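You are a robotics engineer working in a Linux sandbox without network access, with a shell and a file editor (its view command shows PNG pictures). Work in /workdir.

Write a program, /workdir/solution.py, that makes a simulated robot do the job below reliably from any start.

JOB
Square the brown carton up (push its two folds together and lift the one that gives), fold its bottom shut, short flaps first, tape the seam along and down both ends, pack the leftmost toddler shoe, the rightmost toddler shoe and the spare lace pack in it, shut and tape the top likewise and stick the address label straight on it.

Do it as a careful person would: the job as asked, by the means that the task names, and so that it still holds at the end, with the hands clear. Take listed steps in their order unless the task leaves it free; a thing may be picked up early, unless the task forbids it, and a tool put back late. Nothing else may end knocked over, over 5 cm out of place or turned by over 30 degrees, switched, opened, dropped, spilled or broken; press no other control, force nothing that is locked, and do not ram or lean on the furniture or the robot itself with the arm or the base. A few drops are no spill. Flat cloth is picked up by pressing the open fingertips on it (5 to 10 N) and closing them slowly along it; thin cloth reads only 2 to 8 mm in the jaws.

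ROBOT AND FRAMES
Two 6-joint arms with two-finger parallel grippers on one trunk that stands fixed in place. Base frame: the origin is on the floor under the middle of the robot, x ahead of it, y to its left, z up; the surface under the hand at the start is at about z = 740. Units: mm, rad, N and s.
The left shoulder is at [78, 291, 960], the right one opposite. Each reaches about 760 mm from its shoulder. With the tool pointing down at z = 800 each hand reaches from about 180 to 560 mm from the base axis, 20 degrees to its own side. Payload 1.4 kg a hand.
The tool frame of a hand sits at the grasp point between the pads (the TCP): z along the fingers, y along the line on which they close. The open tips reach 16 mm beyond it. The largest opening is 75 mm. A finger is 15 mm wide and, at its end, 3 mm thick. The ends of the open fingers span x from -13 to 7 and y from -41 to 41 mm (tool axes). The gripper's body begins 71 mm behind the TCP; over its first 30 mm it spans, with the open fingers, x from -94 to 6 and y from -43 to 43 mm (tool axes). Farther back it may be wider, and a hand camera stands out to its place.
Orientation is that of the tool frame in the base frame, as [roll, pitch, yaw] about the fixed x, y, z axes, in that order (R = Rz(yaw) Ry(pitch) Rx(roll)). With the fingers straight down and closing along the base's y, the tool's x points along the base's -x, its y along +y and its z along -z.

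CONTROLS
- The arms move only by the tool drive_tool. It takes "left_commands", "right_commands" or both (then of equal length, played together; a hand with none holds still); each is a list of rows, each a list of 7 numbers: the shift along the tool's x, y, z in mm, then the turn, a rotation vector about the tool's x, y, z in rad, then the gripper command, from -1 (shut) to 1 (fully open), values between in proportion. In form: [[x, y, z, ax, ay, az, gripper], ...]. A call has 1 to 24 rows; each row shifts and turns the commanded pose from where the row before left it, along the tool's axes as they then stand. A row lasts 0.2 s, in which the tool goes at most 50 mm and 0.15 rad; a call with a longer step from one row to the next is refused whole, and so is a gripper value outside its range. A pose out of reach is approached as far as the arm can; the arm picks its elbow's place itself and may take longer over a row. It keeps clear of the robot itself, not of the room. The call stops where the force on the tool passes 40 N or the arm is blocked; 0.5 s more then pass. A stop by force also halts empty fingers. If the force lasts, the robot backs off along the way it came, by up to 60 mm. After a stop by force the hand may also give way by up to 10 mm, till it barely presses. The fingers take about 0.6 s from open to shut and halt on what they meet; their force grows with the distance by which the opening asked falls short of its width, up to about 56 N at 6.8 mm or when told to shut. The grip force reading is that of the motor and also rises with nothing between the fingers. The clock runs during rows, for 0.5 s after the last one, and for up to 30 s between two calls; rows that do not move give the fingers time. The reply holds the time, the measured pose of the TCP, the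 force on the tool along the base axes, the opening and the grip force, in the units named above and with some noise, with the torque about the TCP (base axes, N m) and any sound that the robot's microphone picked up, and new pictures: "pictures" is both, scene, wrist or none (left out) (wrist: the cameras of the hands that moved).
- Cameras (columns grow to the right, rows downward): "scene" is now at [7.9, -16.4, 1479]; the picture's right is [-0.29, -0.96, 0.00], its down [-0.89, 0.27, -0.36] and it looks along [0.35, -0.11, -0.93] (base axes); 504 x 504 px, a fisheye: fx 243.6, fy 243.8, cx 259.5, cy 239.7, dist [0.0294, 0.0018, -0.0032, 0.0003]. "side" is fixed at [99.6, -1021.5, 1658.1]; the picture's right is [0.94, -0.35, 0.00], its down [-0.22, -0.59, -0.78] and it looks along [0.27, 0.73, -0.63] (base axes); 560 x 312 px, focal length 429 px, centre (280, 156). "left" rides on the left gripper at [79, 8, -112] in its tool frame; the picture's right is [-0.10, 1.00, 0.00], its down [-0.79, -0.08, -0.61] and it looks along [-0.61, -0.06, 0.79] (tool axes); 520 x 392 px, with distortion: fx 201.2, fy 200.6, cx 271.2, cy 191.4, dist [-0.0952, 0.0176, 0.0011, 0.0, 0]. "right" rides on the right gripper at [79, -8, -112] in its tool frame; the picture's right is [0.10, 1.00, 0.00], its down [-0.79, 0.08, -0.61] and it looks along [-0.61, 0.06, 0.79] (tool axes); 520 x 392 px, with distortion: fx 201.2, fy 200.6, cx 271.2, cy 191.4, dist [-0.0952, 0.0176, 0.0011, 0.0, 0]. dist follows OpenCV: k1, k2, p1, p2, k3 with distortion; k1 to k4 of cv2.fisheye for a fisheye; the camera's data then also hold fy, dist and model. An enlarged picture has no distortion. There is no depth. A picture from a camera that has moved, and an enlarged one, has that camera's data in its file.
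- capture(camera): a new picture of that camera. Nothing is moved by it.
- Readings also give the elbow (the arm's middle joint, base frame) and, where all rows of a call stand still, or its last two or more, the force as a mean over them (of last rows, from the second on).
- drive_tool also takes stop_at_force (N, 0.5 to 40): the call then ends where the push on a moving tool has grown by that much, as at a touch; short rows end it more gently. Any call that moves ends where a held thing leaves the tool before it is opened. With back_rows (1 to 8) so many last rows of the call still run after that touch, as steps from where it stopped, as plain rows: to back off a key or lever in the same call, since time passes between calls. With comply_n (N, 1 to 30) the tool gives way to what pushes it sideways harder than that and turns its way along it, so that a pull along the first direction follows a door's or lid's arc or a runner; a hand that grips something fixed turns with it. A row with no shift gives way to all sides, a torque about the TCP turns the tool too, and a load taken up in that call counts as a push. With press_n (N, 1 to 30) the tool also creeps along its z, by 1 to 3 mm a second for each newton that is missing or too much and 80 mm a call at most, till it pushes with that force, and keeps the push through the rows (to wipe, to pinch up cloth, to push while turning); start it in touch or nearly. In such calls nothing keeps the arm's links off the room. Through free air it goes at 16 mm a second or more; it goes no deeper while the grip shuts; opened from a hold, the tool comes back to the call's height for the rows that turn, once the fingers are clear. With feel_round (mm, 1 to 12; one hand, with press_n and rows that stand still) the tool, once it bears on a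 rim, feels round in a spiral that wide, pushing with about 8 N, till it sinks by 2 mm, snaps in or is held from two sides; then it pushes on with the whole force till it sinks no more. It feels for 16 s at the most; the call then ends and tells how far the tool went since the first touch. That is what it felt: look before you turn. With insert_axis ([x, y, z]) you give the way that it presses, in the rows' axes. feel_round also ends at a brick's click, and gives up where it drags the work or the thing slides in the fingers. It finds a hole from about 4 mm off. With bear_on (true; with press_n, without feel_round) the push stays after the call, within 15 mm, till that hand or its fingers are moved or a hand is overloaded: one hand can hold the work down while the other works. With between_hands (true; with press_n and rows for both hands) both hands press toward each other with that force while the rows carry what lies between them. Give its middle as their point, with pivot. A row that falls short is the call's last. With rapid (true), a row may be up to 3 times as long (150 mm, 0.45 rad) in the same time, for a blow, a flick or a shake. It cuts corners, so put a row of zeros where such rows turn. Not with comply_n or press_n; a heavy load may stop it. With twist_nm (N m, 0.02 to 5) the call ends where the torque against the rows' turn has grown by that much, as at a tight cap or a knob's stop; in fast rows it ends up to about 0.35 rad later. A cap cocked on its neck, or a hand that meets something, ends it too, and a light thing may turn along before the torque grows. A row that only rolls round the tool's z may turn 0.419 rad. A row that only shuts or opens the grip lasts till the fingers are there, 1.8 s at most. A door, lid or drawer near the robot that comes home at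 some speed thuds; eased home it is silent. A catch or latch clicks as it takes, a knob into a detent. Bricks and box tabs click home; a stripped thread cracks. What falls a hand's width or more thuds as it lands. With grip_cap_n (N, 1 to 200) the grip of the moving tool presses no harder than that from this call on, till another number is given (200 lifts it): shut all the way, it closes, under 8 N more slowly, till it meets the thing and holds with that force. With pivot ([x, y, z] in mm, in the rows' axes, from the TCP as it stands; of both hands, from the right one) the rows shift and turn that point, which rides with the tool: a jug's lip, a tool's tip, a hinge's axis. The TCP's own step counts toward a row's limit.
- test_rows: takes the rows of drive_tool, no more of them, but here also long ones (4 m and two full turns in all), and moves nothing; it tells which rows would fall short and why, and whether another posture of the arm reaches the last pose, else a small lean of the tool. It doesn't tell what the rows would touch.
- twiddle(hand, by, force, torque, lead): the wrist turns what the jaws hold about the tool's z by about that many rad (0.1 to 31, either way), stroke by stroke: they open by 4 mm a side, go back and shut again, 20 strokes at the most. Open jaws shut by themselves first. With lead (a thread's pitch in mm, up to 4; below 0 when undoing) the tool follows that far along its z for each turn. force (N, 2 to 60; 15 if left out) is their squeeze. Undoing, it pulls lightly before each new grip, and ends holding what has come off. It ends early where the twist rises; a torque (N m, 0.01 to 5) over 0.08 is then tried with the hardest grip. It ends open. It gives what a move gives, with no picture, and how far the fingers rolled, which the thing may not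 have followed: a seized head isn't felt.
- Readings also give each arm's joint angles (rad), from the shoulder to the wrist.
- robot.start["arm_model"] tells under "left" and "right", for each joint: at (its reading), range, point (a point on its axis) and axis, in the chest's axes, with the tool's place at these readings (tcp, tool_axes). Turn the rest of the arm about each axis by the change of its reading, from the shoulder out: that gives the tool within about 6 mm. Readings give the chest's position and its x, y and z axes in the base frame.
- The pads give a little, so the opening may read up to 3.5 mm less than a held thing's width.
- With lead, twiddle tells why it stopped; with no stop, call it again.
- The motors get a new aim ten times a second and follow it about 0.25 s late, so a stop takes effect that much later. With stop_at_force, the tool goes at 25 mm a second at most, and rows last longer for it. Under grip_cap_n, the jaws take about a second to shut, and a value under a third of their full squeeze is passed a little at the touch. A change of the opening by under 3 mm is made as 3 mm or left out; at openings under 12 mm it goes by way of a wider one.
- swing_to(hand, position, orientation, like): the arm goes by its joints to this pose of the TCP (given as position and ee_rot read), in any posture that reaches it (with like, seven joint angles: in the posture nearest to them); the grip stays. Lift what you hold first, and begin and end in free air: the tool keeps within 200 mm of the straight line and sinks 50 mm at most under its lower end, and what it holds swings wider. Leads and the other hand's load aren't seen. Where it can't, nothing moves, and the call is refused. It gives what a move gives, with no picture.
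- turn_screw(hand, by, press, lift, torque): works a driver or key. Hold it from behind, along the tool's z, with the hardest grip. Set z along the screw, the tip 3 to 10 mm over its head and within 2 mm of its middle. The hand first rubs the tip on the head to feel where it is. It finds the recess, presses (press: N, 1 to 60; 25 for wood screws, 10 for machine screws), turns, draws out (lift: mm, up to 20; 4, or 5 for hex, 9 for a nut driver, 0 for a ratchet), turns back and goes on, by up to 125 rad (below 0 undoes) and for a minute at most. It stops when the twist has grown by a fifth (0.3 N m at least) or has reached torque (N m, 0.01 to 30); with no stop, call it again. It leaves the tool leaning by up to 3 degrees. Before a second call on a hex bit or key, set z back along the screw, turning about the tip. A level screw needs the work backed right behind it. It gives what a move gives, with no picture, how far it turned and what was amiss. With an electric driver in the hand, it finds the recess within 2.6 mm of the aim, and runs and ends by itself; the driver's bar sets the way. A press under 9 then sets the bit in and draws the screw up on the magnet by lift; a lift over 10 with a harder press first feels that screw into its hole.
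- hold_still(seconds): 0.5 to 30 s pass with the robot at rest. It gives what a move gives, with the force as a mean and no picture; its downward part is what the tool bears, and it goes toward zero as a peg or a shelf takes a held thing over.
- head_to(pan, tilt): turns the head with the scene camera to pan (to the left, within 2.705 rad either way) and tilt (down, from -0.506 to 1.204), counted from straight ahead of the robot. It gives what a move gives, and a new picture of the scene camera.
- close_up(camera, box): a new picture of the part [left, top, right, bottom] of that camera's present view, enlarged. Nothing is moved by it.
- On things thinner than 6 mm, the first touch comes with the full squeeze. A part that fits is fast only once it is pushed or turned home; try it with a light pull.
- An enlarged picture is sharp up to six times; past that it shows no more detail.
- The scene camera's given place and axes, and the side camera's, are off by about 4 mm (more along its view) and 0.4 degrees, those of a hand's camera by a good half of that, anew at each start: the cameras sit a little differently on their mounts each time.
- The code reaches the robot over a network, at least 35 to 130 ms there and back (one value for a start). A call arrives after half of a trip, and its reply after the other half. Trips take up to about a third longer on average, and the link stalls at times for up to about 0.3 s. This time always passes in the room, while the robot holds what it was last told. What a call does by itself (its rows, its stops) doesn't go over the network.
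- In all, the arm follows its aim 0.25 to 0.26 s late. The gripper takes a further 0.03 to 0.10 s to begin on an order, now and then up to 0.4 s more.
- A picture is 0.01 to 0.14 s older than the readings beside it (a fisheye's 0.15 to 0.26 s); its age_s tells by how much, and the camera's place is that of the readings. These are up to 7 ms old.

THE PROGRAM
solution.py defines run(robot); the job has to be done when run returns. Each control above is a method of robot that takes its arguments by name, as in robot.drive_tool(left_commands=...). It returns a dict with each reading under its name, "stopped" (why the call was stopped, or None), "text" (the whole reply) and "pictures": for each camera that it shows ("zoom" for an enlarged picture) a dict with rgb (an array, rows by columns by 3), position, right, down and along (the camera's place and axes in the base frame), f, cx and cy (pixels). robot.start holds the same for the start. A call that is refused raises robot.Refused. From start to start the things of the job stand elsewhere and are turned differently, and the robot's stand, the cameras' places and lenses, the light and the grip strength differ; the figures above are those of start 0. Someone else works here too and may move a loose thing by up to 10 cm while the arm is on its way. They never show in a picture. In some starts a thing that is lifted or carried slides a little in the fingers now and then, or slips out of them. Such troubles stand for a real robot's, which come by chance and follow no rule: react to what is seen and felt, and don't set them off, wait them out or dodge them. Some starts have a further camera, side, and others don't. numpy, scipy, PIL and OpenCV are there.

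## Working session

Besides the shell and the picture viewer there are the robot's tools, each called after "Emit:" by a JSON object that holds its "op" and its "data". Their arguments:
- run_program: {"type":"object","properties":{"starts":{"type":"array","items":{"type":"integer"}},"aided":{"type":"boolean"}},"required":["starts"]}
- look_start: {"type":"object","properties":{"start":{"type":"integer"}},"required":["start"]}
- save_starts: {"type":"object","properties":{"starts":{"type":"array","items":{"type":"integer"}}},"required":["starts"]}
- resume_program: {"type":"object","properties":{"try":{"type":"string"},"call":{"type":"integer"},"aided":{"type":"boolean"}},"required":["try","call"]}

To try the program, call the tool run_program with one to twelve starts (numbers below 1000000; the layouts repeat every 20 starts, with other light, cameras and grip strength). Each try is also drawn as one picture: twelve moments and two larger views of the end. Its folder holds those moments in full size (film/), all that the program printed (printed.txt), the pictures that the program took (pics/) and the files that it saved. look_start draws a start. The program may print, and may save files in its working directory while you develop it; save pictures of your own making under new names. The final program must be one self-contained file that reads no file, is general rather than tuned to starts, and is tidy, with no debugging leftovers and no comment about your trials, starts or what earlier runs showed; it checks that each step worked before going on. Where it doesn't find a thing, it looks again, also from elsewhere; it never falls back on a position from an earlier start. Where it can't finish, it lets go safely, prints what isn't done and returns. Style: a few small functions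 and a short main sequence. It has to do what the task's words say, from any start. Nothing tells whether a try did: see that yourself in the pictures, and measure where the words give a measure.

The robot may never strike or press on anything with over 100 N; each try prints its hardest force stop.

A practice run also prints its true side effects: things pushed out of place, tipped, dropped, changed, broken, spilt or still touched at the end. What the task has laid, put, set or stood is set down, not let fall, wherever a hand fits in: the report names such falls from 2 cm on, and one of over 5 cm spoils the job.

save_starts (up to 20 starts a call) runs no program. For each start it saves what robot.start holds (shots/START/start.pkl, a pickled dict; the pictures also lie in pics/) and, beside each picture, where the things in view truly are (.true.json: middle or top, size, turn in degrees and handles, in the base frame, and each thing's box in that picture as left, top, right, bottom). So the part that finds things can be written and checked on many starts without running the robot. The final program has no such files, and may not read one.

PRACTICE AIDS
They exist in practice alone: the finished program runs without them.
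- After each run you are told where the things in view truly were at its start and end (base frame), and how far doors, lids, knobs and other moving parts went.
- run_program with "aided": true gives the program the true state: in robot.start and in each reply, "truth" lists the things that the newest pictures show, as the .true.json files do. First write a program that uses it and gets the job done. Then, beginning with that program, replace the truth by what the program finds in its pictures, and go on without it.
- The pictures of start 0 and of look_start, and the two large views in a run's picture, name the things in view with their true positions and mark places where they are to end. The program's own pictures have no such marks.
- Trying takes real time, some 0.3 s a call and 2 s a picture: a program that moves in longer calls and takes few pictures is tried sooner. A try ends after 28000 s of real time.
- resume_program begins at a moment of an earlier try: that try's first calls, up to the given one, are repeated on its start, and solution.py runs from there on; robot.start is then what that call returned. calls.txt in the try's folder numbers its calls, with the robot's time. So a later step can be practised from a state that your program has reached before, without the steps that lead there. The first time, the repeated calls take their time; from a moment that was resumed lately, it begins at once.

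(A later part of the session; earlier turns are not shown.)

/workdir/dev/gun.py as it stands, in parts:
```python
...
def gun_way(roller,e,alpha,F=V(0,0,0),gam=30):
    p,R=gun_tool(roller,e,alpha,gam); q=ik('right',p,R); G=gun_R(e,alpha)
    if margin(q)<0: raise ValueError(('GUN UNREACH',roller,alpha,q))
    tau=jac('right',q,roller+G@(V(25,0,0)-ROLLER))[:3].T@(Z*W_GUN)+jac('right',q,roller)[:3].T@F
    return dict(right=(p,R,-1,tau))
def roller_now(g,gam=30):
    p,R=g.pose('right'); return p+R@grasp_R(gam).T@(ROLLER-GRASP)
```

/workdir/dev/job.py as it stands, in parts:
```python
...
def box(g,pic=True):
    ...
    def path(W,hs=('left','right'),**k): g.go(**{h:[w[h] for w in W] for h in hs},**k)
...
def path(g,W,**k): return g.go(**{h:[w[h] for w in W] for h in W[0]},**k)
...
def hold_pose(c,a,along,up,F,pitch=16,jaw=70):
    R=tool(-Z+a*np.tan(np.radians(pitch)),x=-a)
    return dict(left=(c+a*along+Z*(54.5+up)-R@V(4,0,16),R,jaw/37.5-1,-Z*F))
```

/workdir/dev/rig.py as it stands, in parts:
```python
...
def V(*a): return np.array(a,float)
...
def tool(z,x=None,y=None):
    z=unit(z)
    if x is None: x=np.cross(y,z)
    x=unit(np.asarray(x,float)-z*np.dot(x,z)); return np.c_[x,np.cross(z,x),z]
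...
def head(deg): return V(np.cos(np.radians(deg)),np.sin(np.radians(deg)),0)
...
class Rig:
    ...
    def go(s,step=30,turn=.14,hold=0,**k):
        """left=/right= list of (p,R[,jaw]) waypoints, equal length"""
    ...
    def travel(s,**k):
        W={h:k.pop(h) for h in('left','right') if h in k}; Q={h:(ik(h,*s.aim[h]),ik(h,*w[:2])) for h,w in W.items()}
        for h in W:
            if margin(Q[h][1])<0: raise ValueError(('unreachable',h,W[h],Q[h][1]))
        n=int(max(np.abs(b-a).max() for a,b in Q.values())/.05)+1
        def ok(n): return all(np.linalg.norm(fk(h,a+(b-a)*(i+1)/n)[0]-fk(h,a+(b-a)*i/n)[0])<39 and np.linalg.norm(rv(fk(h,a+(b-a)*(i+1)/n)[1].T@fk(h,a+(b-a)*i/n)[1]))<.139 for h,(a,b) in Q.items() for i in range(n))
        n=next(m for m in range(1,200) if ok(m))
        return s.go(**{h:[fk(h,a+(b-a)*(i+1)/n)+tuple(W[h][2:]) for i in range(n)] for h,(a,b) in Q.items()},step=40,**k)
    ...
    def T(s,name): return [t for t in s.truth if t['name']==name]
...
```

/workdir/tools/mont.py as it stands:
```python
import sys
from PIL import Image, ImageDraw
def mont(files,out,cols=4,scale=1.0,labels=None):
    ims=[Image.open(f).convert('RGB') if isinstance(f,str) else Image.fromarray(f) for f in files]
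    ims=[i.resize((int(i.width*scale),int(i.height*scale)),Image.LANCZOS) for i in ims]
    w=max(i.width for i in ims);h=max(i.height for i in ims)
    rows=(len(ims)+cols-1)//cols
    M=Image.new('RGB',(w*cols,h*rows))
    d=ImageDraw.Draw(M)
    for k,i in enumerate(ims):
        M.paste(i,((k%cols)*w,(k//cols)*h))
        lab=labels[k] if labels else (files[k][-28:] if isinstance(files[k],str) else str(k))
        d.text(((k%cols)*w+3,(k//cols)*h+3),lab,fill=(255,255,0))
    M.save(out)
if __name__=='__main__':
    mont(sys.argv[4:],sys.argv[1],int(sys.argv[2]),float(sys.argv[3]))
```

View /workdir/v/a.png

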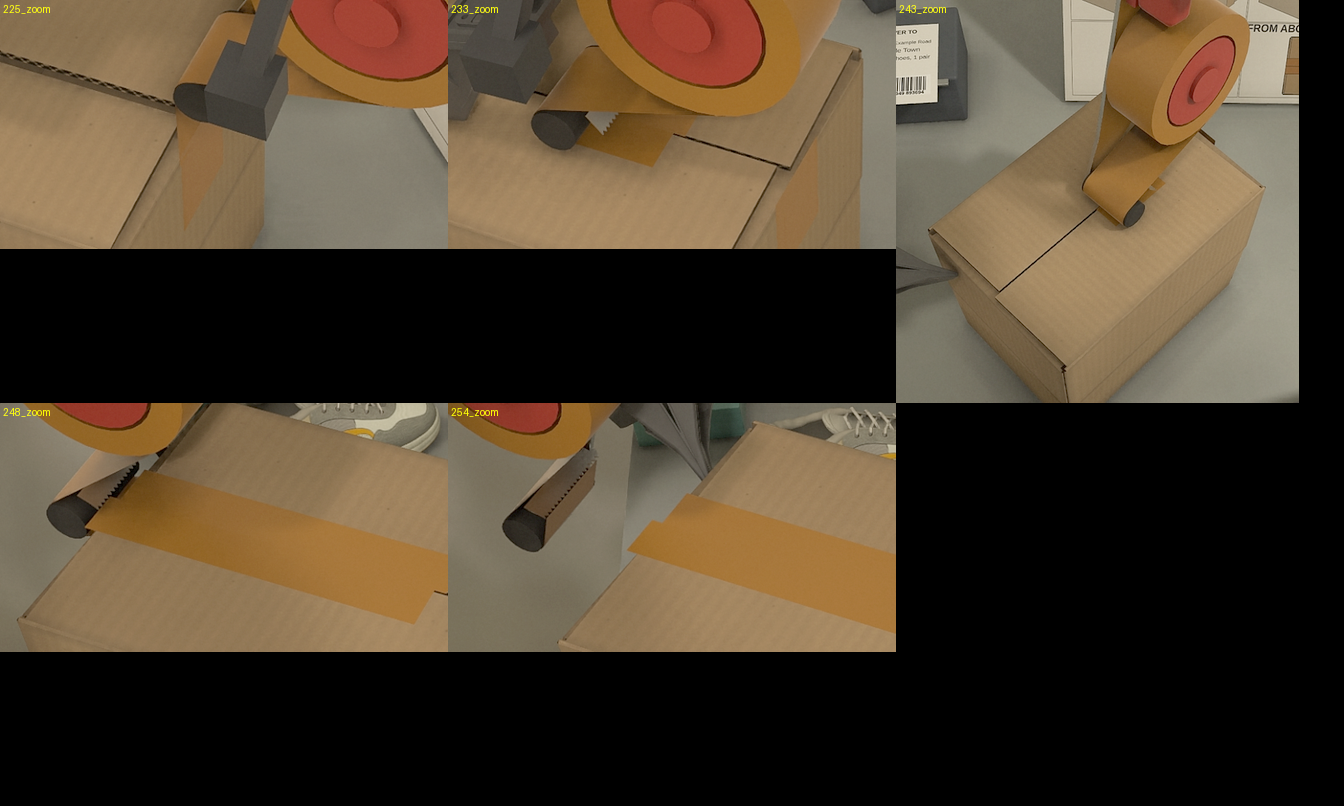

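```bash
cd /workdir && cat dev/rig.py dev/kin.py dev/gun.py dev/job.py
```

```text
import numpy as np, time, json
from scipy.spatial.transform import Rotation as Rot
np.set_printoptions(precision=2,suppress=True,linewidth=200)
Z=np.array([0,0,1.])
def unit(v): v=np.asarray(v,float); return v/np.linalg.norm(v)
def V(*a): return np.array(a,float)
def rot(axis,deg): return Rot.from_rotvec(unit(axis)*np.radians(deg)).as_matrix()
def tool(z,x=None,y=None):
    z=unit(z)
    if x is None: x=np.cross(y,z)
    x=unit(np.asarray(x,float)-z*np.dot(x,z)); return np.c_[x,np.cross(z,x),z]
def eul(R): return Rot.from_matrix(R).as_euler('xyz').tolist()
def rv(R): return Rot.from_matrix(R).as_rotvec()
def head(deg): return V(np.cos(np.radians(deg)),np.sin(np.radians(deg)),0)
from kin import *
class Rig:
    def __init__(s,robot):
        s.robot=robot; s.r=robot.start; s.truth=robot.start.get('truth')
        s.aim={h:s.pose(h) for h in('left','right')}
        s.jaw={h:(1. if s.r[h+'_grip_width']>70 else -1. if s.r[h+'_finger_force']>3 or s.r[h+'_grip_width']<3 else s.r[h+'_grip_width']/37.5-1) for h in('left','right')}
        if s.r['time']>0: s.recall()
    def recall(s):
        import glob
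        for f in sorted(glob.glob('/workdir/runs/*/log.jsonl'))[::-1]:
            best=None
            for l in open(f):
                e=json.loads(l)
                if e['time']<=s.r['time']+.05: best=e
            if best and s.r['time']-best['time']<12 and all(np.linalg.norm(V(*best[h+'_position'])-s.pose(h)[0])<4 for h in s.aim):
                s.aim={h:(np.array(a[0]),np.array(a[1])) for h,a in best['aim'].items()}; s.jaw=best.get('jaw',s.jaw); s.memo=best.get('memo',{}); s.log(); return
        print('NO RECALL')
    memo={}
    def pose(s,h): return np.array(s.r[h+'_position']),Rot.from_euler('xyz',s.r[h+'_ee_rot']).as_matrix()
    def call(s,name,**k):
        r=getattr(s.robot,name)(**k)
        if 'left_position' in r: s.r=r
        if 'truth' in r: s.truth=r['truth']
        if name!='drive_tool': s.log()
        return r
    def swing(s,h,p,R,like=None):
        k={} if like is None else {'like':list(like)}
        r=s.call('swing_to',hand=h,position=list(map(float,p)),orientation=eul(R),**k); s.aim[h]=(np.array(p,float),R); s.log(); return r
    def go(s,step=30,turn=.14,hold=0,**k):
        """left=/right= list of (p,R[,jaw]) waypoints, equal length"""
        W={h:k.pop(h) for h in('left','right') if h in k}
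        W={h:(w if isinstance(w,list) else [w]) for h,w in W.items()}
        n=max(len(w) for w in W.values()); rows={h:[] for h in W}; aims={h:[] for h in W}
        cur={h:s.aim[h] for h in W}; jaw=dict(s.jaw)
        for i in range(n):
            T={}
            for h,w in W.items():
                t=w[min(i,len(w)-1)]
                T[h]=(cur[h][0] if t[0] is None else np.array(t[0],float),cur[h][1] if t[1] is None else t[1])
                if len(t)>2: jaw[h]=float(t[2])
            m=max(1,*[int(np.ceil(max(np.linalg.norm(T[h][0]-cur[h][0])/step,np.linalg.norm(rv(cur[h][1].T@T[h][1]))/turn)-1e-6)) for h in W])
            for h in W:
                p,R=cur[h]; dp=(T[h][0]-p)/m; w=rv(R.T@T[h][1])/m; dR=Rot.from_rotvec(w).as_matrix()
                for j in range(m):
                    rows[h].append([*map(float,R.T@dp),*map(float,w),jaw[h]]); p=p+dp; R=R@dR; aims[h].append((p,R))
                cur[h]=T[h]
        for h in W:
            rows[h]+=[[0,0,0,0,0,0,jaw[h]]]*hold; aims[h]+=[cur[h]]*hold
        for h in W:
            m=[margin(ik(h,*x)) for x in aims[h]]; i=int(np.argmin(m))
            if m[i]<.03: print('   TIGHT',h,i,'of',len(m),ik(h,*aims[h][i]))
        N=len(next(iter(rows.values()))); k.setdefault('pictures','none')
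        for a in range(0,N,24):
            r=s.call('drive_tool',**{h+'_commands':rows[h][a:a+24] for h in W},**k)
            for h in W: s.jaw[h]=rows[h][a:a+24][-1][6]; s.aim[h]=aims[h][a:a+24][-1]
            extra=[l for l in r['text'].split('\n') if l and not any(l.startswith(x) for x in('time','left_','right_','chest','head pan','left joints','right joints'))]
            if extra and not r['stopped']: print('   !',extra)
            if 'out of reach' in r['text']: s.resync(W,r)
            if r['stopped'] or 'press_n' in k or 'comply_n' in k:
                for h in W: s.aim[h]=s.pose(h)
            s.log()
            if r['stopped']: print('   STOP',r['stopped'][:90]); break
        return r
    def resync(s,W,r):
        for h in W:
            if h+' hand out of reach' in r['text']: s.aim[h]=s.pose(h)
    def q(s,h): return np.array(s.r[h+'_joint angles'])[[0,1,3,4,5,6]]
    def log(s):
        with open('log.jsonl','a') as f: f.write(json.dumps({'jaw':s.jaw,'memo':s.memo,'aim':{h:[a[0].tolist(),a[1].tolist()] for h,a in s.aim.items()},**{k:v for k,v in s.r.items() if k not in('pictures','text')}},default=str)+'\n')
    def travel(s,**k):
        W={h:k.pop(h) for h in('left','right') if h in k}; Q={h:(ik(h,*s.aim[h]),ik(h,*w[:2])) for h,w in W.items()}
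        for h in W:
            if margin(Q[h][1])<0: raise ValueError(('unreachable',h,W[h],Q[h][1]))
        n=int(max(np.abs(b-a).max() for a,b in Q.values())/.05)+1
        def ok(n): return all(np.linalg.norm(fk(h,a+(b-a)*(i+1)/n)[0]-fk(h,a+(b-a)*i/n)[0])<39 and np.linalg.norm(rv(fk(h,a+(b-a)*(i+1)/n)[1].T@fk(h,a+(b-a)*i/n)[1]))<.139 for h,(a,b) in Q.items() for i in range(n))
        n=next(m for m in range(1,200) if ok(m))
        return s.go(**{h:[fk(h,a+(b-a)*(i+1)/n)+tuple(W[h][2:]) for i in range(n)] for h,(a,b) in Q.items()},step=40,**k)
    def grip(s,h,g,n=3,**k): return s.go(**{h:(None,None,g)},hold=n,**k)
    def by(s,h,d,**k): return s.go(**{h:(s.aim[h][0]+d,None)},**k)
    def show(s,tag='',hs=('left','right')):
        r=s.r
        print('%.1f %s'%(r['time'],tag),*['| %s %s e%s F%s w%.1f'%(h[0],np.round(s.pose(h)[0]).astype(int),np.round(s.pose(h)[0]-s.aim[h][0]).astype(int),np.round(r[h+'_ft_force']).astype(int),r[h+'_grip_width']) for h in hs])
    def T(s,name): return [t for t in s.truth if t['name']==name]
    def angles(s):
        print('    ',' '.join('%s=%.0f'%(''.join(w[0] for w in t['name'].split()[2:]),t['now']) for t in sorted(s.truth,key=lambda t:t['name']) if 'now' in t and 'carton' in t['name']),[(t.get('top',t.get('centre')),t['yaw'],t.get('tilt')) for t in s.truth if t['name'] in('brown carton inside','brown carton')])
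    def pic(s,cam='side',box=None):
        r=s.call('capture',camera=cam) if box is None else s.call('close_up',camera=cam,box=list(map(int,box)))
        return list(r['pictures'].values())[0]
    def zoom(s,cam,P,half):
        from cam import Cam
        c=Cam(s.robot.start['pictures'][cam]) if cam=='side' and 'side' in s.robot.start['pictures'] else Cam(s.pic(cam))
        u,v=c.project(np.array(P,float)); H,W=c.rgb.shape[:2]; a=half;b=half*H/W
        u=np.clip(u,a,W-a);v=np.clip(v,b,H-b)
        return s.pic(cam,[u-a,v-b,u+a,v+b])

    dq={}
    def track(s,W,cap=8,gain=.8,reset=False,**k):
        """W: list of {hand:(p,R,jaw,F)}; one call; then learns a joint offset worth at most cap newtons"""
        if reset: s.dq={}
        def cmd(h,p,R,jaw,F=None):
            q=ik(h,p,R)
            if margin(q)<0: raise ValueError(('unreachable',h,p,q))
            return fk(h,q+s.dq.get(h,0)+(0 if F is None else F/KP if len(F)==6 else jac(h,q)[:3].T@F/KP))+(jaw,)
        r=s.go(**{h:[cmd(h,*w[h]) for w in W] for h in W[0]},**k)
        for h,w in W[-1].items():
            lim=cap*V(.4,.4,.35,.25,.18,.06)/KP
            s.dq[h]=np.clip(s.dq.get(h,0)+gain*(ik(h,*w[:2])-ik(h,*s.pose(h))),-lim,lim)
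        s.err={h:s.pose(h)[0]-w[0] for h,w in W[-1].items()}
        return r
import numpy as np
from scipy.spatial.transform import Rotation as Rot
LO=np.array([-2.58309,-1.53589,0.03491,-1.53589,0.03491,-2.05949]); HI=np.array([3.01942,2.05949,3.05433,1.53589,3.10669,2.05949])
SIDE={'left':1,'right':-1}
L1,L2,L3=264.,np.hypot(245,60),74.; B2=np.arctan2(60,245)
def Rx(a): c,s=np.cos(a),np.sin(a); return np.array([[1,0,0],[0,c,-s],[0,s,c]])
def Ry(a): c,s=np.cos(a),np.sin(a); return np.array([[c,0,s],[0,1,0],[-s,0,c]])
def Rz(a): c,s=np.cos(a),np.sin(a); return np.array([[c,-s,0],[s,c,0],[0,0,1]])
DOWN=np.diag([-1.,1,-1]); TIP=np.array([44,0,166.3])
def fk(h,q,full=False):
    k=SIDE[h]; A=Rz(-k*q[0]); b=np.array([60,300.*k,960])
    p2=b+A@[20,0,0]; p3=p2+A@Ry(q[1])@[0,0,L1]; s=q[1]+q[2]-np.pi/2
    p4=p3+A@Ry(s)@[245,0,60]; R4=A@Ry(s+q[3]-np.pi/2); w=p4+R4@[0,0,-L3]
    R5=R4@Rx(k*(q[4]-np.pi/2)); R=R5@Rz(k*q[5])@DOWN; p=w+R@TIP
    if not full: return p,R
    P=np.array([b,p2,p3,p4,w,w]); ax=np.array([[0,0,-k],A[:,1],A[:,1],A[:,1],k*R4[:,0],k*R5[:,2]])
    return p,R,P,ax
def ik(h,p,R):
    k=SIDE[h]; w=p-R@TIP-np.array([60,300.*k,960]); yaw=np.arctan2(w[1],w[0])
    M=Rz(-yaw)@R@DOWN   # = Ry(s) Rx(b) Rz(c)
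    b=np.arcsin(np.clip(-M[1,2],-1,1)); s=np.arctan2(M[0,2],M[2,2]); c=np.arctan2(M[1,0],M[1,1])
    r=np.hypot(w[0],w[1])-20+L3*np.sin(s); z=w[2]+L3*np.cos(s); d=np.hypot(r,z)
    if d>L1+L2-1e-6 or d<20: return None
    q2=np.arctan2(r,z)-np.arccos((L1*L1+d*d-L2*L2)/(2*L1*d))
    q3=np.pi-np.arccos((L1*L1+L2*L2-d*d)/(2*L1*L2))+B2
    return np.array([-k*yaw,q2,q3,(s-q2-q3+np.pi+np.pi)%(2*np.pi)-np.pi,k*b+np.pi/2,k*c])
def margin(q): return -1. if q is None else float(np.min(np.minimum(q-LO,HI-q)))
def jac(h,q,at=None):
    p,R,P,ax=fk(h,q,True); p=p if at is None else at
    return np.r_[np.cross(ax,p-P).T/1000,ax.T]
KP=np.array([80,80,80,10,10,10.])
def pushed(h,p,R,F,at=None):
    """command that makes the tool at (p,R) push with F (N) at point at"""
    q=ik(h,p,R); return fk(h,q+jac(h,q,at)[:3].T@F/KP)
from rig import *
ROLLER=V(141,-50,0); GRASP=V(-50,-17.5,0)  # GRASP may be edited in place
def grasp_R(gam):
    k=np.radians(gam); return tool(V(np.sin(k),0,-np.cos(k)),x=V(np.cos(k),0,np.sin(k)))
def gun_R(e,alpha):
    k=np.radians(alpha); h=e*np.cos(k)+Z*np.sin(k); zg=-np.cross(e,Z); X=-h
    return np.c_[X,np.cross(zg,X),zg]
def gun_tool(roller,e,alpha,gam,grasp=GRASP):
    G=gun_R(e,alpha); return roller+G@(grasp-ROLLER),G@grasp_R(gam)
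def pick_gun(g,gam=30):
    if not g.T('red tape gun'): g.truth=g.truth+[dict(name='red tape gun',centre=[242,-484,769],yaw=49)]; print('gun not seen')
    t=g.T('red tape gun')[0]
    X=head(t['yaw']); G=np.c_[X,np.cross(Z,X),Z]; p=V(*t['centre'])+G@GRASP; R=G@grasp_R(gam)
    g.travel(right=(p-R[:,2]*100,R,.4)); g.go(right=(p-Z*4,R),step=10,hold=1)
    g.grip('right',-1); g.by('right',Z*160,step=12)
def gun_truth(g):
    t=g.T('red tape gun')
    if not t: return
    t=t[0]; p,R=g.pose('right'); print('    gun',t['centre'],t['yaw'],t['tilt'],t['size'],'in tool c',R.T@(t['centre']-p),'h',R.T@(t['handles'][0]-p),[x for x in g.truth if 'tape' in x['name'] and 'gun' not in x['name']])
def look_from(pos,at,up=Z):
    "tool pose whose left camera is at pos and looks at the point (above the fingers in the picture)"
    d=unit(V(*at)-pos); r=unit(np.cross(d,up)); dn=np.cross(d,r)
    C=np.c_[r,dn,d]@Rx(np.radians(-14)); M=np.c_[unit([-.10,1,0]),np.cross(unit([-.61,-.06,.79]),unit([-.10,1,0])),unit([-.61,-.06,.79])]
    U,_,W=np.linalg.svd(C@M.T); R=U@W
    return pos-R@V(79,8,-112),R
W_GUN=5.5
def gun_cmd(roller,e,alpha,gam=30,F=V(0,0,0)):
    p,R=gun_tool(roller,e,alpha,gam); q=ik('right',p,R); G=gun_R(e,alpha)
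    if margin(q)<0: print('GUN UNREACH',roller,alpha,q)
    tau=jac('right',q,roller+G@(V(25,0,0)-ROLLER))[:3].T@(Z*W_GUN)+jac('right',q,roller)[:3].T@F
    return fk('right',q+tau/KP)
def gun_way(roller,e,alpha,F=V(0,0,0),gam=30):
    p,R=gun_tool(roller,e,alpha,gam); q=ik('right',p,R); G=gun_R(e,alpha)
    if margin(q)<0: raise ValueError(('GUN UNREACH',roller,alpha,q))
    tau=jac('right',q,roller+G@(V(25,0,0)-ROLLER))[:3].T@(Z*W_GUN)+jac('right',q,roller)[:3].T@F
    return dict(right=(p,R,-1,tau))
def roller_now(g,gam=30):
    p,R=g.pose('right'); return p+R@grasp_R(gam).T@(ROLLER-GRASP)
from gun import *
from col import *
def box(g,pic=True):
    "true centre and axes (a: left->right wall, u: bottom->top, w: front->back)"
    if pic: g.pic('scene'); T={t['name']:t for t in g.truth}; g.pic('side'); T.update({t['name']:t for t in g.truth})
    else: T={t['name']:t for t in g.truth}
    P={k:V(*T[n]['centre']) for k,n in dict(l='brown carton left wall',r='brown carton right wall',b='brown carton back wall',f='brown carton').items() if n in T}
    c=(P['l']+P['r'])/2 if 'l' in P and 'r' in P else (P['b']+P['f'])/2
    a=unit(P['r']-c if 'r' in P else c-P['l']); w=P['b']-c if 'b' in P else c-P['f']; w=unit(w-a*(w@a))
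    print('    box',c,'a',a,'w',w,' '.join('%s=%.0f'%(''.join(w[0] for w in n.split()[2:]),t['now']) for n,t in sorted(T.items()) if 'now' in t and 'carton' in n))
    return c,a,np.cross(w,a),w
def square(g):
    t=g.T('brown carton left wall')[0]; yaw=g.T('brown carton inside')[0]['yaw']
    a=head(yaw); u=np.cross(Z,a)
    L=V(*t['centre'])-a*85; L[2]=740
    Rl=tool(-Z+a*.75,x=-u); Rr=tool(-Z,x=-u)
    g.go(left=(L-a*30+Z*100,Rl,-1),right=(L+a*440+Z*100,Rr,-1))
    g.go(left=(L-a*30+Z*10,Rl,-1),right=(L+a*440+Z*13,Rr,-1),step=12)
    g.go(left=(L-a*2+Z*12,None),right=(L+a*408+Z*14,None),step=4,hold=2)
    g.go(left=pushed('left',g.pose('left')[0],Rl,a*8-Z*2),right=pushed('right',g.pose('right')[0],Rr,-a*8),step=6,hold=2)
    pl,pr=g.pose('left')[0],g.pose('right')[0]
    def corner(th,sh): k=np.radians(th); return pr+a*(170*(np.cos(k)-1)+sh-5)+Z*(170*np.sin(k)-2)
    def lean(d): return tool(-Z*np.cos(np.radians(d))+a*np.sin(np.radians(d)),x=-u)
    def stop(F,th,sh): R=lean(np.clip(th-60,37,52)); return pushed('left',pl+a*sh+16*(Rl[:,2]-R[:,2])+Z*(6 if sh else 0),R,a*F-Z*(0 if sh else 2))
    def at(F,th,sh,o=0):
        C=corner(th,sh); s=14+np.clip(th-25,0,30)*.3
        return dict(left=stop(F,th,sh),right=pushed('right',C-Z*(s-16)+a*(1+s*.28+o/2),Rr,-unit(C-pl-a*sh)*F)+(o/37.5-1,))
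    def fork(F,th,sh,out=0):
        R=lean(th/2-90); return dict(left=stop(F,th,sh),right=pushed('right',corner(th,sh)+R[:,2]*(25/np.tan(np.radians(th/2))-16-out),R,R[:,2]*F)+(50/37.5-1,))
    def path(W,hs=('left','right'),**k): g.go(**{h:[w[h] for w in W] for h in hs},**k)
    path([at(F,th,0) for F,th in ((25,3),(25,8),(15,15),(8,25),(5,40),(3,60),(2,80))],step=6)
    sh=70
    path([at(1,80,1),at(1,80,sh),at(1,90,sh,25),at(1,100,sh,50)],step=10,hold=1); box(g)
    w=fork(0,100,sh); w['right']=(corner(100,sh)+a*6+Z*6+lean(-40)@V(0,-25,-16),lean(-40))
    path([w],step=8,hold=1); box(g); g.zoom('side',corner(100,sh),40)
    path([fork(2,t,sh) for t in (100,113)],step=8,hold=1); box(g); g.zoom('side',corner(110,sh),40)
    g.go(left=(g.aim['left'][0]-a*120+Z*130,None),step=12); box(g)
    path([fork(3,t,sh) for t in (125,135,143)],['right'],step=8,hold=2); box(g); g.show('over'); g.zoom('side',corner(140,sh),40)
    path([fork(0,t,sh,o) for t,o in ((130,0),(115,0),(100,5),(90,15),(90,60))],['right'],step=8); box(g)
def pivot(g,C,a,F,half=123.5,pitch=15):
    "both closed fingertips on the end walls at C"
    f=np.cross(Z,a); o={}
    for h,k in SIDE.items():
        R=rot(a,pitch)@tool(-Z*np.cos(.66)+a*k*np.sin(.66),x=-f); P=C-a*k*half
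        o[h]=pushed(h,P-R[:,2]*16-a*k*2,R,a*k*F+Z*.55*(F>0))+(-1,)
    return o
def path(g,W,**k): return g.go(**{h:[w[h] for w in W] for h in W[0]},**k)
def turn1(g,to,a2,F=5):
    c,a,f,w=box(g); a=unit(a*[1,1,0]); f=np.cross(Z,a)
    C=c-f*35; C[2]=740+45; C-=a*5
    g.go(**{h:(V(*g.aim[h][0][:2],max(g.aim[h][0][2],950)),None,-1) for h in SIDE})
    g.travel(**pivot(g,V(*C[:2],940),a,0,160)); path(g,[pivot(g,C,a,0,145)],step=20,hold=1); g.show('beside')
    path(g,[pivot(g,C,a,0),pivot(g,C,a,F)],step=6,hold=2)
    E=V(*to,740+172)-np.cross(Z,a2)*43
    path(g,[pivot(g,C+(E+Z*36-C)*t,unit(a*(1-t)+a2*t),F) for t in(.25,.5,.75,1)],step=8,hold=2); g.show('up'); box(g)
    path(g,[pivot(g,E,a2,F)],step=5,hold=2); g.show('down'); box(g)
    path(g,[pivot(g,E,a2,0),pivot(g,E,a2,0,160),pivot(g,E+Z*60,a2,0,175,30)],step=8)
def standing(g):
    c,a,u,w=box(g); a=unit(a*[1,1,0]); a*=np.sign(-a[1]); return c,a,np.cross(Z,a)
def short_pose(c,a,ang,r=62,out=0):
    f=np.cross(Z,a); o={}; t=np.radians(ang)
    for h,k in SIDE.items():
        s=-a*k; R=rot(a,12)@tool(-Z+a*k*.5,x=s); T=c+s*120+Z*46.6+f*10+(Z*np.cos(t)-s*np.sin(t))*r+(s*np.cos(t)+Z*np.sin(t))*(5+out)
        o[h]=(T-R@V(-3,0,15),R,-1)
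    return o
def shorts(g):
    c,a,f=standing(g)
    g.travel(**short_pose(c,a,-25,75,20))
    for top in (90,115,140):
        path(g,[short_pose(c,a,t) for t in np.arange(-15,top+1,15 if top==90 else 13 if top==115 else 15.5)],step=12,hold=2); g.show(top); box(g); g.zoom('side',c+Z*60,70)
        path(g,[short_pose(c,a,t) for t in np.linspace(top,-15,8)],step=15); box(g)
    g.zoom('side',c+Z*60,70)
def pinch_long(g,h,c,a,out=25,along=55):
    f=np.cross(Z,a); k=SIDE[h]
    def at(deg,r): t=np.radians(deg); d=Z*np.cos(t)-f*np.sin(t); return c-f*86.75+Z*51+d*r-a*k*along
    t=np.radians(out); R=tool(-Z*np.cos(t)+f*np.sin(t),x=-a*k)
    g.travel(**{h:(at(0,86)-R[:,2]*45,R,.5)}); g.go(**{h:[(at(0,76),R),(at(out*.5,72),R)]},step=12)
    g.go(**{h:(at(out,72),R,-1)},step=6,hold=3)
def one_short(h,c,a,ang,r=62,out=0,off=-25):
    f=np.cross(Z,a); t=np.radians(ang); k=SIDE[h]
    s=-a*k; R=rot(a,8)@tool(-Z+a*k*.3,x=s); T=c+s*120+Z*46.6+f*off+(Z*np.cos(t)-s*np.sin(t))*r+(s*np.cos(t)+Z*np.sin(t))*(5+out)
    return {h:(T-R@V(-3,0,15),R,-1)}
def front(g):
    "centre as if square, from the front wall"
    c,a,f=standing(g); t=g.T('brown carton')
    return c,a,f
from plan_flaps import frame,hinge,push_pose,pinch_pose
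PUSH=dict(left=('left',(35,0,0,0)),right=('right',(5,9,72,-20)),front=('right',(40,0,0,0)),back=('left',(25,-44,-75,0)))
PINCH=dict(right=('right',(35,0,-1)),back=('left',(-45,40,1,10)))
def pinch(g,c,a,n):
    h,par=PINCH[n]
    g.travel(**{h:pinch_pose(c,a,n,par,70)+(.4,)}); g.go(**{h:pinch_pose(c,a,n,par,-6)},step=12,hold=1); g.grip(h,-1)
def unpinch(g,c,a,n):
    h,par=PINCH[n]; g.go(**{h:pinch_pose(c,a,n,par,-6)+(.4,)},hold=2); g.go(**{h:pinch_pose(c,a,n,par,70)},step=15)

def pad_push(g,c,a):
    h='left'; H,s,t=hinge(c,a,'left'); f=np.cross(Z,a); R=tool(-Z+a*.45,x=f); k=np.sign(R[:,1]@a)
    def at(A,F,r=70):
        A=np.radians(A); N=s*np.cos(A)+Z*np.sin(A); T=H+f*25+(Z*np.cos(A)-s*np.sin(A))*r+N*3.5
        return dict(left=pushed(h,T-R@V(-3,-k*20,16),R,-N*F)+(40/37.5-1,),right=pushed('right',*pinch_pose(c,a,'right',PINCH['right'][1],-6),N*F*[1,1,0]))
    p=at(-25,0)['left']; g.travel(left=(p[0]+Z*20,R,p[2])); g.go(left=p,step=10)
    path(g,[at(*x) for x in((0,0),(12,2),(30,3),(50,4))],step=8); box(g)
    path(g,[at(*x) for x in((30,0),(0,0),(-25,0))],step=15); box(g)
def fold(g,c,a,n,top=135,hold=None,stay=False,start=-20):
    h,par=PUSH[n]; H,s,t=hinge(c,a,n); K=1. if n in('left','right') else 1.4
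    def P(A): return par if n!='right' else np.array(par)+(V(25,5,10,0)-par)*np.clip((A-30)/55,0,1)
    p,R=push_pose(c,a,n,start,P(start)); g.travel(**{h:(p+Z*25+s*15,R,-1)}); g.go(**{h:(p,R)},step=15)
    def at(A,F=1):
        k=np.radians(A); N=-(s*np.cos(k)+Z*np.sin(k))*K*F*np.clip(A/10,0,1)*(1.5+A/20); o={h:pushed(h,*push_pose(c,a,n,A,P(A),66),N)}
        if hold: hh,pp=PINCH[hold]; o[hh]=pushed(hh,*pinch_pose(c,a,hold,pp,-6),-N*[1,1,0])
        return o
    for seg in ([0,12,25,40,55],[70,85],[100,112,122]):
        if seg[-1]<=top+1: path(g,[at(x) for x in seg if x>start],step=8,hold=1); g.show('%s %d'%(n,seg[-1])); box(g)
    if not stay: path(g,[at(x,0) for x in(120,100,80,60,40,25) if x<top],step=15); box(g)
def seam_hold(c,a,A,F,along=60,jaw=56,pitch=40):
    "left hand, open jaws: outer pad folds the back flap, both tips end on the two flaps"
    H,s,t=hinge(c,a,'back'); k=np.radians(A); N=s*np.cos(k)+Z*np.sin(k); pitch=18+np.clip(90-A,0,90)/90*20
    R=rot(t,-np.clip(90-A,0,40)*.4)@tool(-Z-t*np.tan(np.radians(pitch)),y=s); R=R if R[:,0]@t>0 else R@Rz(np.pi)
    y=np.sign(R[:,1]@s); r=57+np.clip(90-A,0,60)/5
    T=H+t*along+(Z*np.cos(k)-s*np.sin(k))*r+N*3.5
    return pushed('left',T-R@V(5,y*jaw/2,16),R,-N*F)+(jaw/37.5-1,)

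def fold2(g,c,a,n,angs,hold=None,start=-20,back=True):
    h,par=PUSH[n]; H,s,t=hinge(c,a,n); K=1. if n in('left','right') else 1.4
    def P(A):
        p=np.array(par,float)
        if n=='right': p+=(V(25,5,10,0)-p)*np.clip((A-30)/55,0,1)
        p[0]*=np.clip((155-A)/65,0,1); return p
    p,R=push_pose(c,a,n,start,P(start)); g.travel(**{h:(p+Z*25+s*15,R,-1)}); g.go(**{h:(p,R)},step=15); g.dq={}
    def at(A,F=1):
        k=np.radians(A); N=-(s*np.cos(k)+Z*np.sin(k))*K*F*np.clip(A/10,0,1)*(2+A/40); o={h:push_pose(c,a,n,A,P(A),64)+(-1,N)}
        if hold: hh,pp=PINCH[hold]; o[hh]=pinch_pose(c,a,hold,pp,-6)+(-1,-N*[1,1,0])
        return o
    last=start
    for A in angs:
        g.track([at(x) for x in np.linspace(last,A,3)[1:]],step=10); last=A; g.pic('side'); T={t['name']:t for t in g.truth}
        print('  ',A,T.get('brown carton %s bottom flap'%n,{}).get('now'),*[e.round(0) for e in g.err.values()],end=';')
    print()
    if back: g.track([at(x,0) for x in(150,130,110,90,70,50,25) if x<last],step=15,reset=True)
    box(g)
def longs(g,c,a):
    def at(A,F,up=0):
        o={}
        for n,h,par,jaw in(('front','right',(42,0,0,0),.8),('back','left',(22,-38,-75,0),-1)):
            H,s,t=hinge(c,a,n); k=np.radians(A); p,R=push_pose(c,a,n,A,par,68); o[h]=(p+Z*up,R,jaw,-(s*np.cos(k)+Z*np.sin(k))*F)
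        return o
    g.travel(**{h:w[:3] for h,w in at(-18,0,30).items()}); g.track([at(-15,0)],reset=True); last=-15
    for A in(0,15,25,40,60,80,90):
        g.track([at(x,6.5*np.clip(x/12,0,1)) for x in np.linspace(last,A,3)[1:]],step=10); last=A; g.pic('side'); T={t['name']:t for t in g.truth}
        print('  ',A,[T.get('brown carton %s bottom flap'%n,{}).get('now') for n in('front','back')],*[e.round(0) for e in g.err.values()],end=';')
    print(); box(g)
    g.track([at(x,0) for x in(70,50,30)],step=15,reset=True); box(g)
    f=np.cross(Z,a); g.go(right=(g.aim['right'][0]+Z*50-f*70,None),left=(g.aim['left'][0]+Z*40,None))
def hold_pose(c,a,along,up,F,pitch=16,jaw=70):
    R=tool(-Z+a*np.tan(np.radians(pitch)),x=-a)
    return dict(left=(c+a*along+Z*(54.5+up)-R@V(4,0,16),R,jaw/37.5-1,-Z*F))
```

```bash
cd /workdir
python tools/mont.py v/a.png 2 1.3 runs/036_start3/pics/225_zoom.png runs/036_start3/pics/233_zoom.png runs/036_start3/pics/248_zoom.png runs/036_start3/pics/254_zoom.png; ls runs/036_start3 runs/036_start3/film; cat runs/036_start3/calls.txt | tail -85 | cut -c1-110 | grep -v capture | head -50
```

```text
runs/036_start3:
calls.txt
film
film.png
log.jsonl
pics
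printed.txt
solution.py

runs/036_start3/film:
00_183s.png
01_194s.png
02_204s.png
03_217s.png
04_218s.png
05_228s.png
06_228s.png
07_233s.png
08_239s.png
09_251s.png
10_257s.png
11_257s.png
130 161.0 s drive_tool
132 162.1 s drive_tool
134 163.7 s drive_tool
136 165.2 s drive_tool
138 166.8 s drive_tool
140 167.9 s drive_tool
144 170.5 s drive_tool
147 172.1 s drive_tool
150 173.9 s drive_tool
151 174.7 s drive_tool
152 177.2 s drive_tool
155 179.3 s drive_tool
158 181.0 s drive_tool
161 182.5 s drive_tool
164 182.9 s close_up
166 183.2 s close_up
167 185.1 s drive_tool
169 189.4 s drive_tool
170 192.5 s drive_tool
171 194.1 s drive_tool
172 197.5 s drive_tool
173 202.4 s drive_tool
174 204.4 s drive_tool
175 205.6 s drive_tool
176 206.5 s drive_tool
177 209.5 s drive_tool
178 211.5 s drive_tool
179 212.8 s drive_tool
180 214.2 s drive_tool
181 217.2 s drive_tool
183 217.5 s close_up
186 221.7 s drive_tool
187 224.0 s drive_tool
188 225.8 s drive_tool
189 227.6 s drive_tool
191 227.9 s close_up
194 231.0 s drive_tool
195 232.4 s drive_tool
198 237.1 s drive_tool
199 239.3 s drive_tool
201 239.6 s close_up
202 244.4 s drive_tool
203 249.8 s drive_tool
204 251.1 s drive_tool
206 251.3 s close_up
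209 252.4 s drive_tool
210 256.7 s drive_tool
212 256.9 s close_up
```

View /workdir/v/a.png

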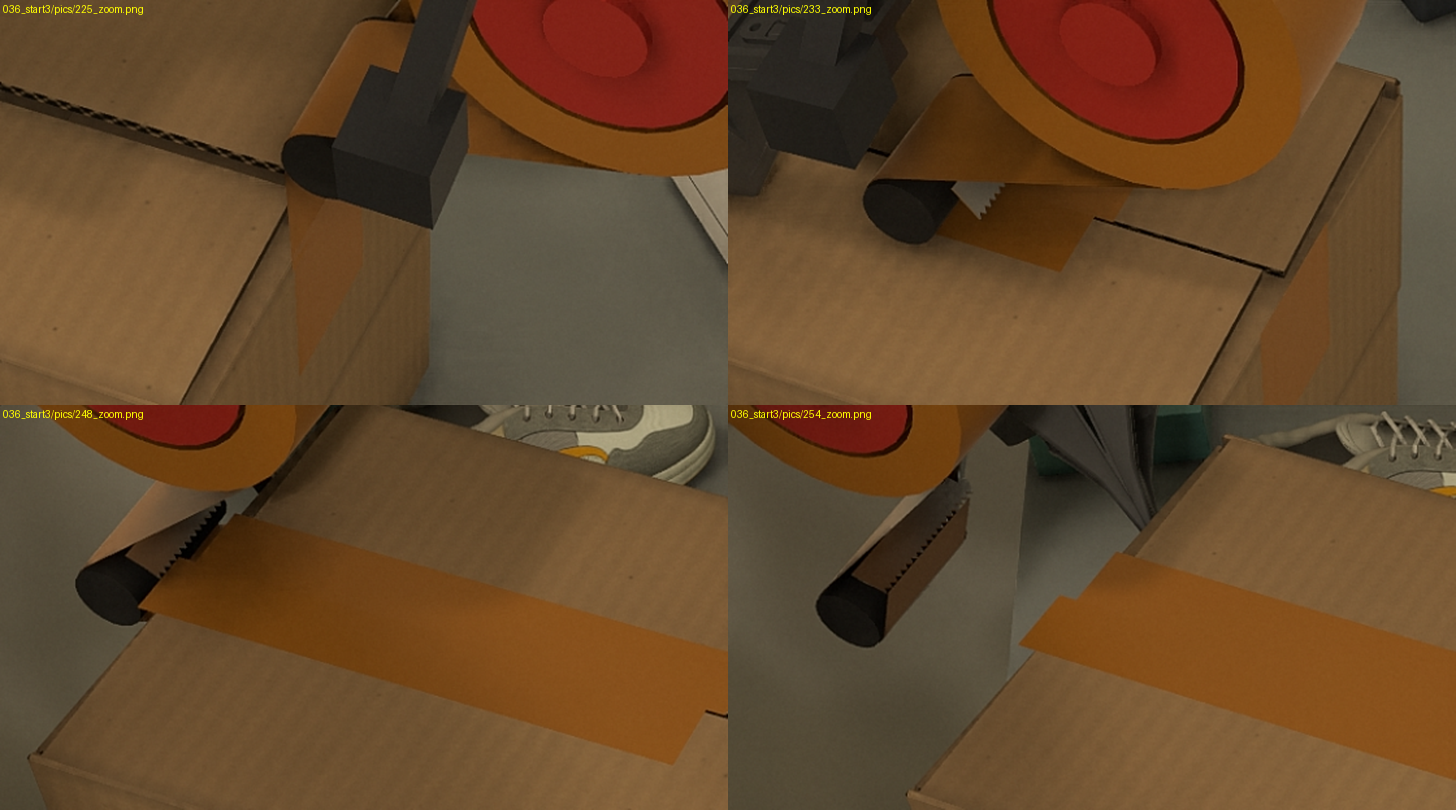

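```bash
cd /workdir && cat dev/col.py | head -80 && cat tools/dry.py && cat >> dev/gun.py <<'E'
class Roll:
    "quasi-static hybrid control of the roller; coordinates (a,f,z) about c"
    def __init__(s,g,c,a,gam=30): s.g,s.c,s.a,s.gam=g,c,a,gam; s.B=np.c_[a,np.cross(Z,a),Z]; s.F=V(0,0,0); s.X=s.now()
    def now(s): return (roller_now(s.g,s.gam)-s.c)@s.B
    def step(s,P,al,F,step=6,**k):
        P=V(*P); F=V(*F); W=s.c+s.B@P
        p,R,_,tau=gun_way(W,-s.a,al,s.B@F,s.gam)['right']; q=ik('right',p,R)
        r=s.g.go(right=fk('right',q+tau/KP)+(-1,),step=step,**k)
        J=s.B.T@jac('right',q,W)[:3]; s.K=np.linalg.inv((J/KP)@J.T)/1000
        s.X=s.now(); s.F=F-s.K@(s.X-P); print('  ',P.round(0),round(al),F.round(1),'->',s.X.round(0),s.F.round(1))
        return s.X
E
cat > solution.py <<'E'
import sys; sys.path.insert(0,'/workdir/dev')
from job import *
def run(robot):
    g=Rig(robot); GRASP[:]=(-58,-17.5,-10)
    c=V(358.5,-109,876); a=head(-61); f=np.cross(Z,a); r=Roll(g,c,a); al=100
    zoom=lambda cam='side',h=45:g.zoom(cam,c+r.B@r.X,h)
    r.step((160,0,5),al,(0,0,0)); print(r.K.round(2))
    r.step((150,0,5),al,r.F*[0,1,1])
    r.step((139,0,5),al,r.F*[0,1,1]+[-1,0,0])
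    r.step((r.X[0],0,5),al,r.F*[0,1,1]+[-2,0,0]); wall=r.X[0]
    for z in (12,20,28,36,44,52,58,62,65,68,71):
        r.step((wall,0,z),al,r.F*[0,1,1]+[-2,0,0])
        if r.X[0]<wall-9: break
    zoom(); x=r.X[0]; first=True; gone=False
    while x>-135:
        x-=15 if x>-100 else 6; al=np.interp(x,[-110,-20,60,120],[45,70,90,100])
        r.step((x,0,min(r.X[2],66)),al,r.F*[0 if first else 1,1,0]+[0,0,-6]); first=False
        if x<70 and not gone:
            gone=True; zoom(); g.go(left=hold_pose(c,a,-50,40,0)['left'][:3],step=10); g.go(left=hold_pose(c,a,-140,70,0,30)['left'][:3])
            g.travel(left=(V(250,520,1000),tool(-Z,x=-head(50)))); box(g)
        if r.X[0]<-120 and r.X[2]<56: break
    zoom(); wall=r.X[0]
    for z in (45,37,29,21,13,5):
        r.step((r.X[0],0,z),45,r.F*[0,1,1]*(z<45)+[1.5,0,0])
    zoom(); box(g)
    r.step((r.X[0]-15,0,5),55,(0,0,0)); r.step((r.X[0]-15,0,5),65,(0,0,0)); r.step((r.X[0]-15,0,25),65,(0,0,0));  r.step((-200,0,60),65,(0,0,0));  r.step((-200,0,110),65,(0,0,0))
    g.zoom('scene',c+Z*45,60); g.zoom('side',c+Z*45,70)
E
python tools/dry.py 035_start3 202.4 2>&1 | tail -50 | grep -v '\->' 
```

```text
from rig import *
def balls(o=0):
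    B=[]
    for z,x,r in((13,-3,3),(5,2,4),(5,-12,4),(-10,0,6),(-10,-25,6),(-30,-3,9),(-30,-25,9),(-30,-43,9),(-55,-7,13),(-55,-35,13),(-55,-62,13)):
        B+=[(x,s*min(o/2+r*.7,43-r),z,r) for s in(1,-1)]
    B+=[(x,y,-86,15) for x in(-9,-32,-56,-79) for y in(-28,0,28)]
    B+=[(-44,0,-125,32),(-44,0,-166,38),(79,0,-114,22),(45,0,-120,8),(15,0,-125,8)]
    return np.array(B,float)
def spheres(h,p,R,o=0,arm=True):
    B=balls(o); P=p+B[:,:3]@R.T; r=B[:,3]; q=ik(h,p,R)
    if arm and q is not None:
        J=fk(h,q,True)[2]; t=np.linspace(0,1,6)[:,None]
        P=np.r_[P,J[1]+(J[2]-J[1])*t,J[2]+(J[3]-J[2])*t,[(J[3]+J[4])/2]]; r=np.r_[r,[42]*6,[40]*6,35]
    return P,r
def gap(S,box):
    c,A,half=box; d=np.abs((S[0]-c)@A)-half
    return float((np.linalg.norm(np.maximum(d,0),axis=1)+np.minimum(d.max(1),0)-S[1]).min())
def apart(S,T): return float((np.linalg.norm(S[0][:,None]-T[0],axis=2)-S[1][:,None]-T[1]).min())
def flapbox(c,a,side,ang):
    "flap on top of a standing carton with wall centre c; side: outward unit vector"
    short=abs(side@a)>.7; H=c+side*(120 if short else 85)+Z*(46.6 if short else 51); k=np.radians(ang)
    d=Z*np.cos(k)-side*np.sin(k); n=side*np.cos(k)+Z*np.sin(k)
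    return H+d*43+n*1.75,np.c_[d,n,np.cross(d,n)],V(43,1.75,82 if short else 118)
def wallbox(c,a,side):
    short=abs(side@a)>.7
    return c+side*(121.75 if short else 86.75),np.c_[Z,side,np.cross(Z,side)],V(46.6 if short else 51,1.75,88 if short else 123)
PLATE=(V(45,0,835),np.eye(3),V(115,430,25))
def gun_spheres(roller,G):
    B=np.array([(x,-17.5,0,14) for x in range(-145,-20,25)]+[(35+30*np.cos(t),10+30*np.sin(t),0,30) for t in np.arange(6)*1.047]+[(100,-35,0,26),(141,-50,15,12),(141,-50,-15,12)],float)
    return roller+(B[:,:3]-V(141,-50,0))@G.T,B[:,3]
def join(*S): return np.concatenate([s[0] for s in S]),np.concatenate([s[1] for s in S])
MAST=(np.array([(-10,0,z) for z in range(860,1450,40)],float),np.full(15,38.))
"""dry run: python tools/dry.py RUN TIME  -> runs solution.py on a perfect mock robot from that logged moment (catches errors / reach)"""
import sys,json,glob,os,pickle,runpy,tempfile; sys.path.insert(0,'/workdir/dev')
from rig import *
d=glob.glob('/workdir/runs/%03d_*'%int(sys.argv[1]))[0]; T=float(sys.argv[2]); k=int(d.split('start')[1])%20
L=[json.loads(l) for l in open(d+'/log.jsonl')]; S=pickle.load(open(f'/workdir/shots/{k}/start.pkl','rb'))
class M:
    Refused=Exception
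    def __init__(s):
        E=[e for e in L if e['time']<=T+.05]; tr={}
        for e in E or L[:1]:
            for t in e.get('truth',[]): tr[t['name']+(str(round(t['centre'][0]/60)) if t['name']=='toddler shoe' else '')]=t
        s.start=dict(E[-1] if E else S); s.start['pictures']=S['pictures']; s.start['truth']=list(tr.values()); s.r=dict(s.start)
        s.cmd={h:(np.array(E[-1]['aim'][h][0]),np.array(E[-1]['aim'][h][1])) if E else (np.array(S[h+'_position']),Rot.from_euler('xyz',S[h+'_ee_rot']).as_matrix()) for h in SIDE}
    def out(s):
        r=dict(s.r,text='',stopped=None)
        for h,(p,R) in s.cmd.items():
            r[h+'_position']=list(p); r[h+'_ee_rot']=eul(R); q=ik(h,p,R)
            if q is not None: r[h+'_joint angles']=list(np.insert(q,2,0))
        s.r=r; return r
    def drive_tool(s,**k):
        for h in SIDE:
            for row in k.get(h+'_commands',[]):
                assert np.linalg.norm(row[:3])<=50.01 and np.linalg.norm(row[3:6])<=.1501 and abs(row[6])<=1,row
                p,R=s.cmd[h]; s.cmd[h]=(p+R@row[:3],R@Rot.from_rotvec(row[3:6]).as_matrix())
        return s.out()
    def swing_to(s,hand,position,orientation,**k): s.cmd[hand]=(np.array(position),Rot.from_euler('xyz',orientation).as_matrix()); return s.out()
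    def __getattr__(s,n): return lambda **k:s.out()
os.chdir(tempfile.mkdtemp()); runpy.run_path('/workdir/solution.py')['run'](M())
Traceback (most recent call last):
  File "/workdir/tools/dry.py", line 4, in <module>
    d=glob.glob('/workdir/runs/%03d_*'%int(sys.argv[1]))[0]; T=float(sys.argv[2]); k=int(d.split('start')[1])%20
                                       ~~~^^^^^^^^^^^^^
ValueError: invalid literal for int() with base 10: '035_start3'
```

```bash
cd /workdir && python tools/dry.py 35 202.4 2>&1 | tail -50 | grep -v '\->' 
```

```text
[[ 0.08 -0.08  0.08]
 [-0.08  0.29 -0.26]
 [ 0.08 -0.26  0.45]]
    box [ 358.5 -109.   876. ] a [ 0.48 -0.88  0.  ] w [0.88 0.48 0.  ] bbf=85 btf=-0 bw=92 fbf=90 ftf=2 lbf=96 ltf=1 lw=88 rbf=91 rw=88
    box [ 358.5 -109.   876. ] a [ 0.48 -0.88  0.  ] w [0.88 0.48 0.  ] bbf=85 btf=-0 bw=92 fbf=90 ftf=2 lbf=96 ltf=1 lw=88 rbf=91 rw=88
Traceback (most recent call last):
  File "/workdir/tools/dry.py", line 28, in <module>
    os.chdir(tempfile.mkdtemp()); runpy.run_path('/workdir/solution.py')['run'](M())
                                  ~~~~~~~~~~~~~~~~~~~~~~~~~~~~~~~~~~~~~~~~~~~~~^^^^^
  File "/workdir/solution.py", line 26, in run
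    r.step((r.X[0]-15,0,5),55,(0,0,0)); r.step((r.X[0]-15,0,5),65,(0,0,0)); r.step((r.X[0]-15,0,25),65,(0,0,0));  r.step((-200,0,60),65,(0,0,0));  r.step((-200,0,110),65,(0,0,0))
                                                                                                                                                   ~~~~~~^^^^^^^^^^^^^^^^^^^^^^^^^
  File "/workdir/dev/gun.py", line 45, in step
    p,R,_,tau=gun_way(W,-s.a,al,s.B@F,s.gam)['right']; q=ik('right',p,R)
              ~~~~~~~^^^^^^^^^^^^^^^^^^^^^^^
  File "/workdir/dev/gun.py", line 34, in gun_way
    if margin(q)<0: raise ValueError(('GUN UNREACH',roller,alpha,q))
                    ^^^^^^^^^^^^^^^^^^^^^^^^^^^^^^^^^^^^^^^^^^^^^^^^
ValueError: ('GUN UNREACH', array([261.54,  65.92, 986.  ]), 65, None)
```

```bash
cd /workdir && sed -i 's/;  r.step((-200,0,60),65,(0,0,0));  r.step((-200,0,110),65,(0,0,0))/;  r.step((-185,0,60),55,(0,0,0))/' solution.py && python tools/dry.py 35 202.4 2>&1 | tail -3 | grep -v '\->'
```

```text
(no output)
```

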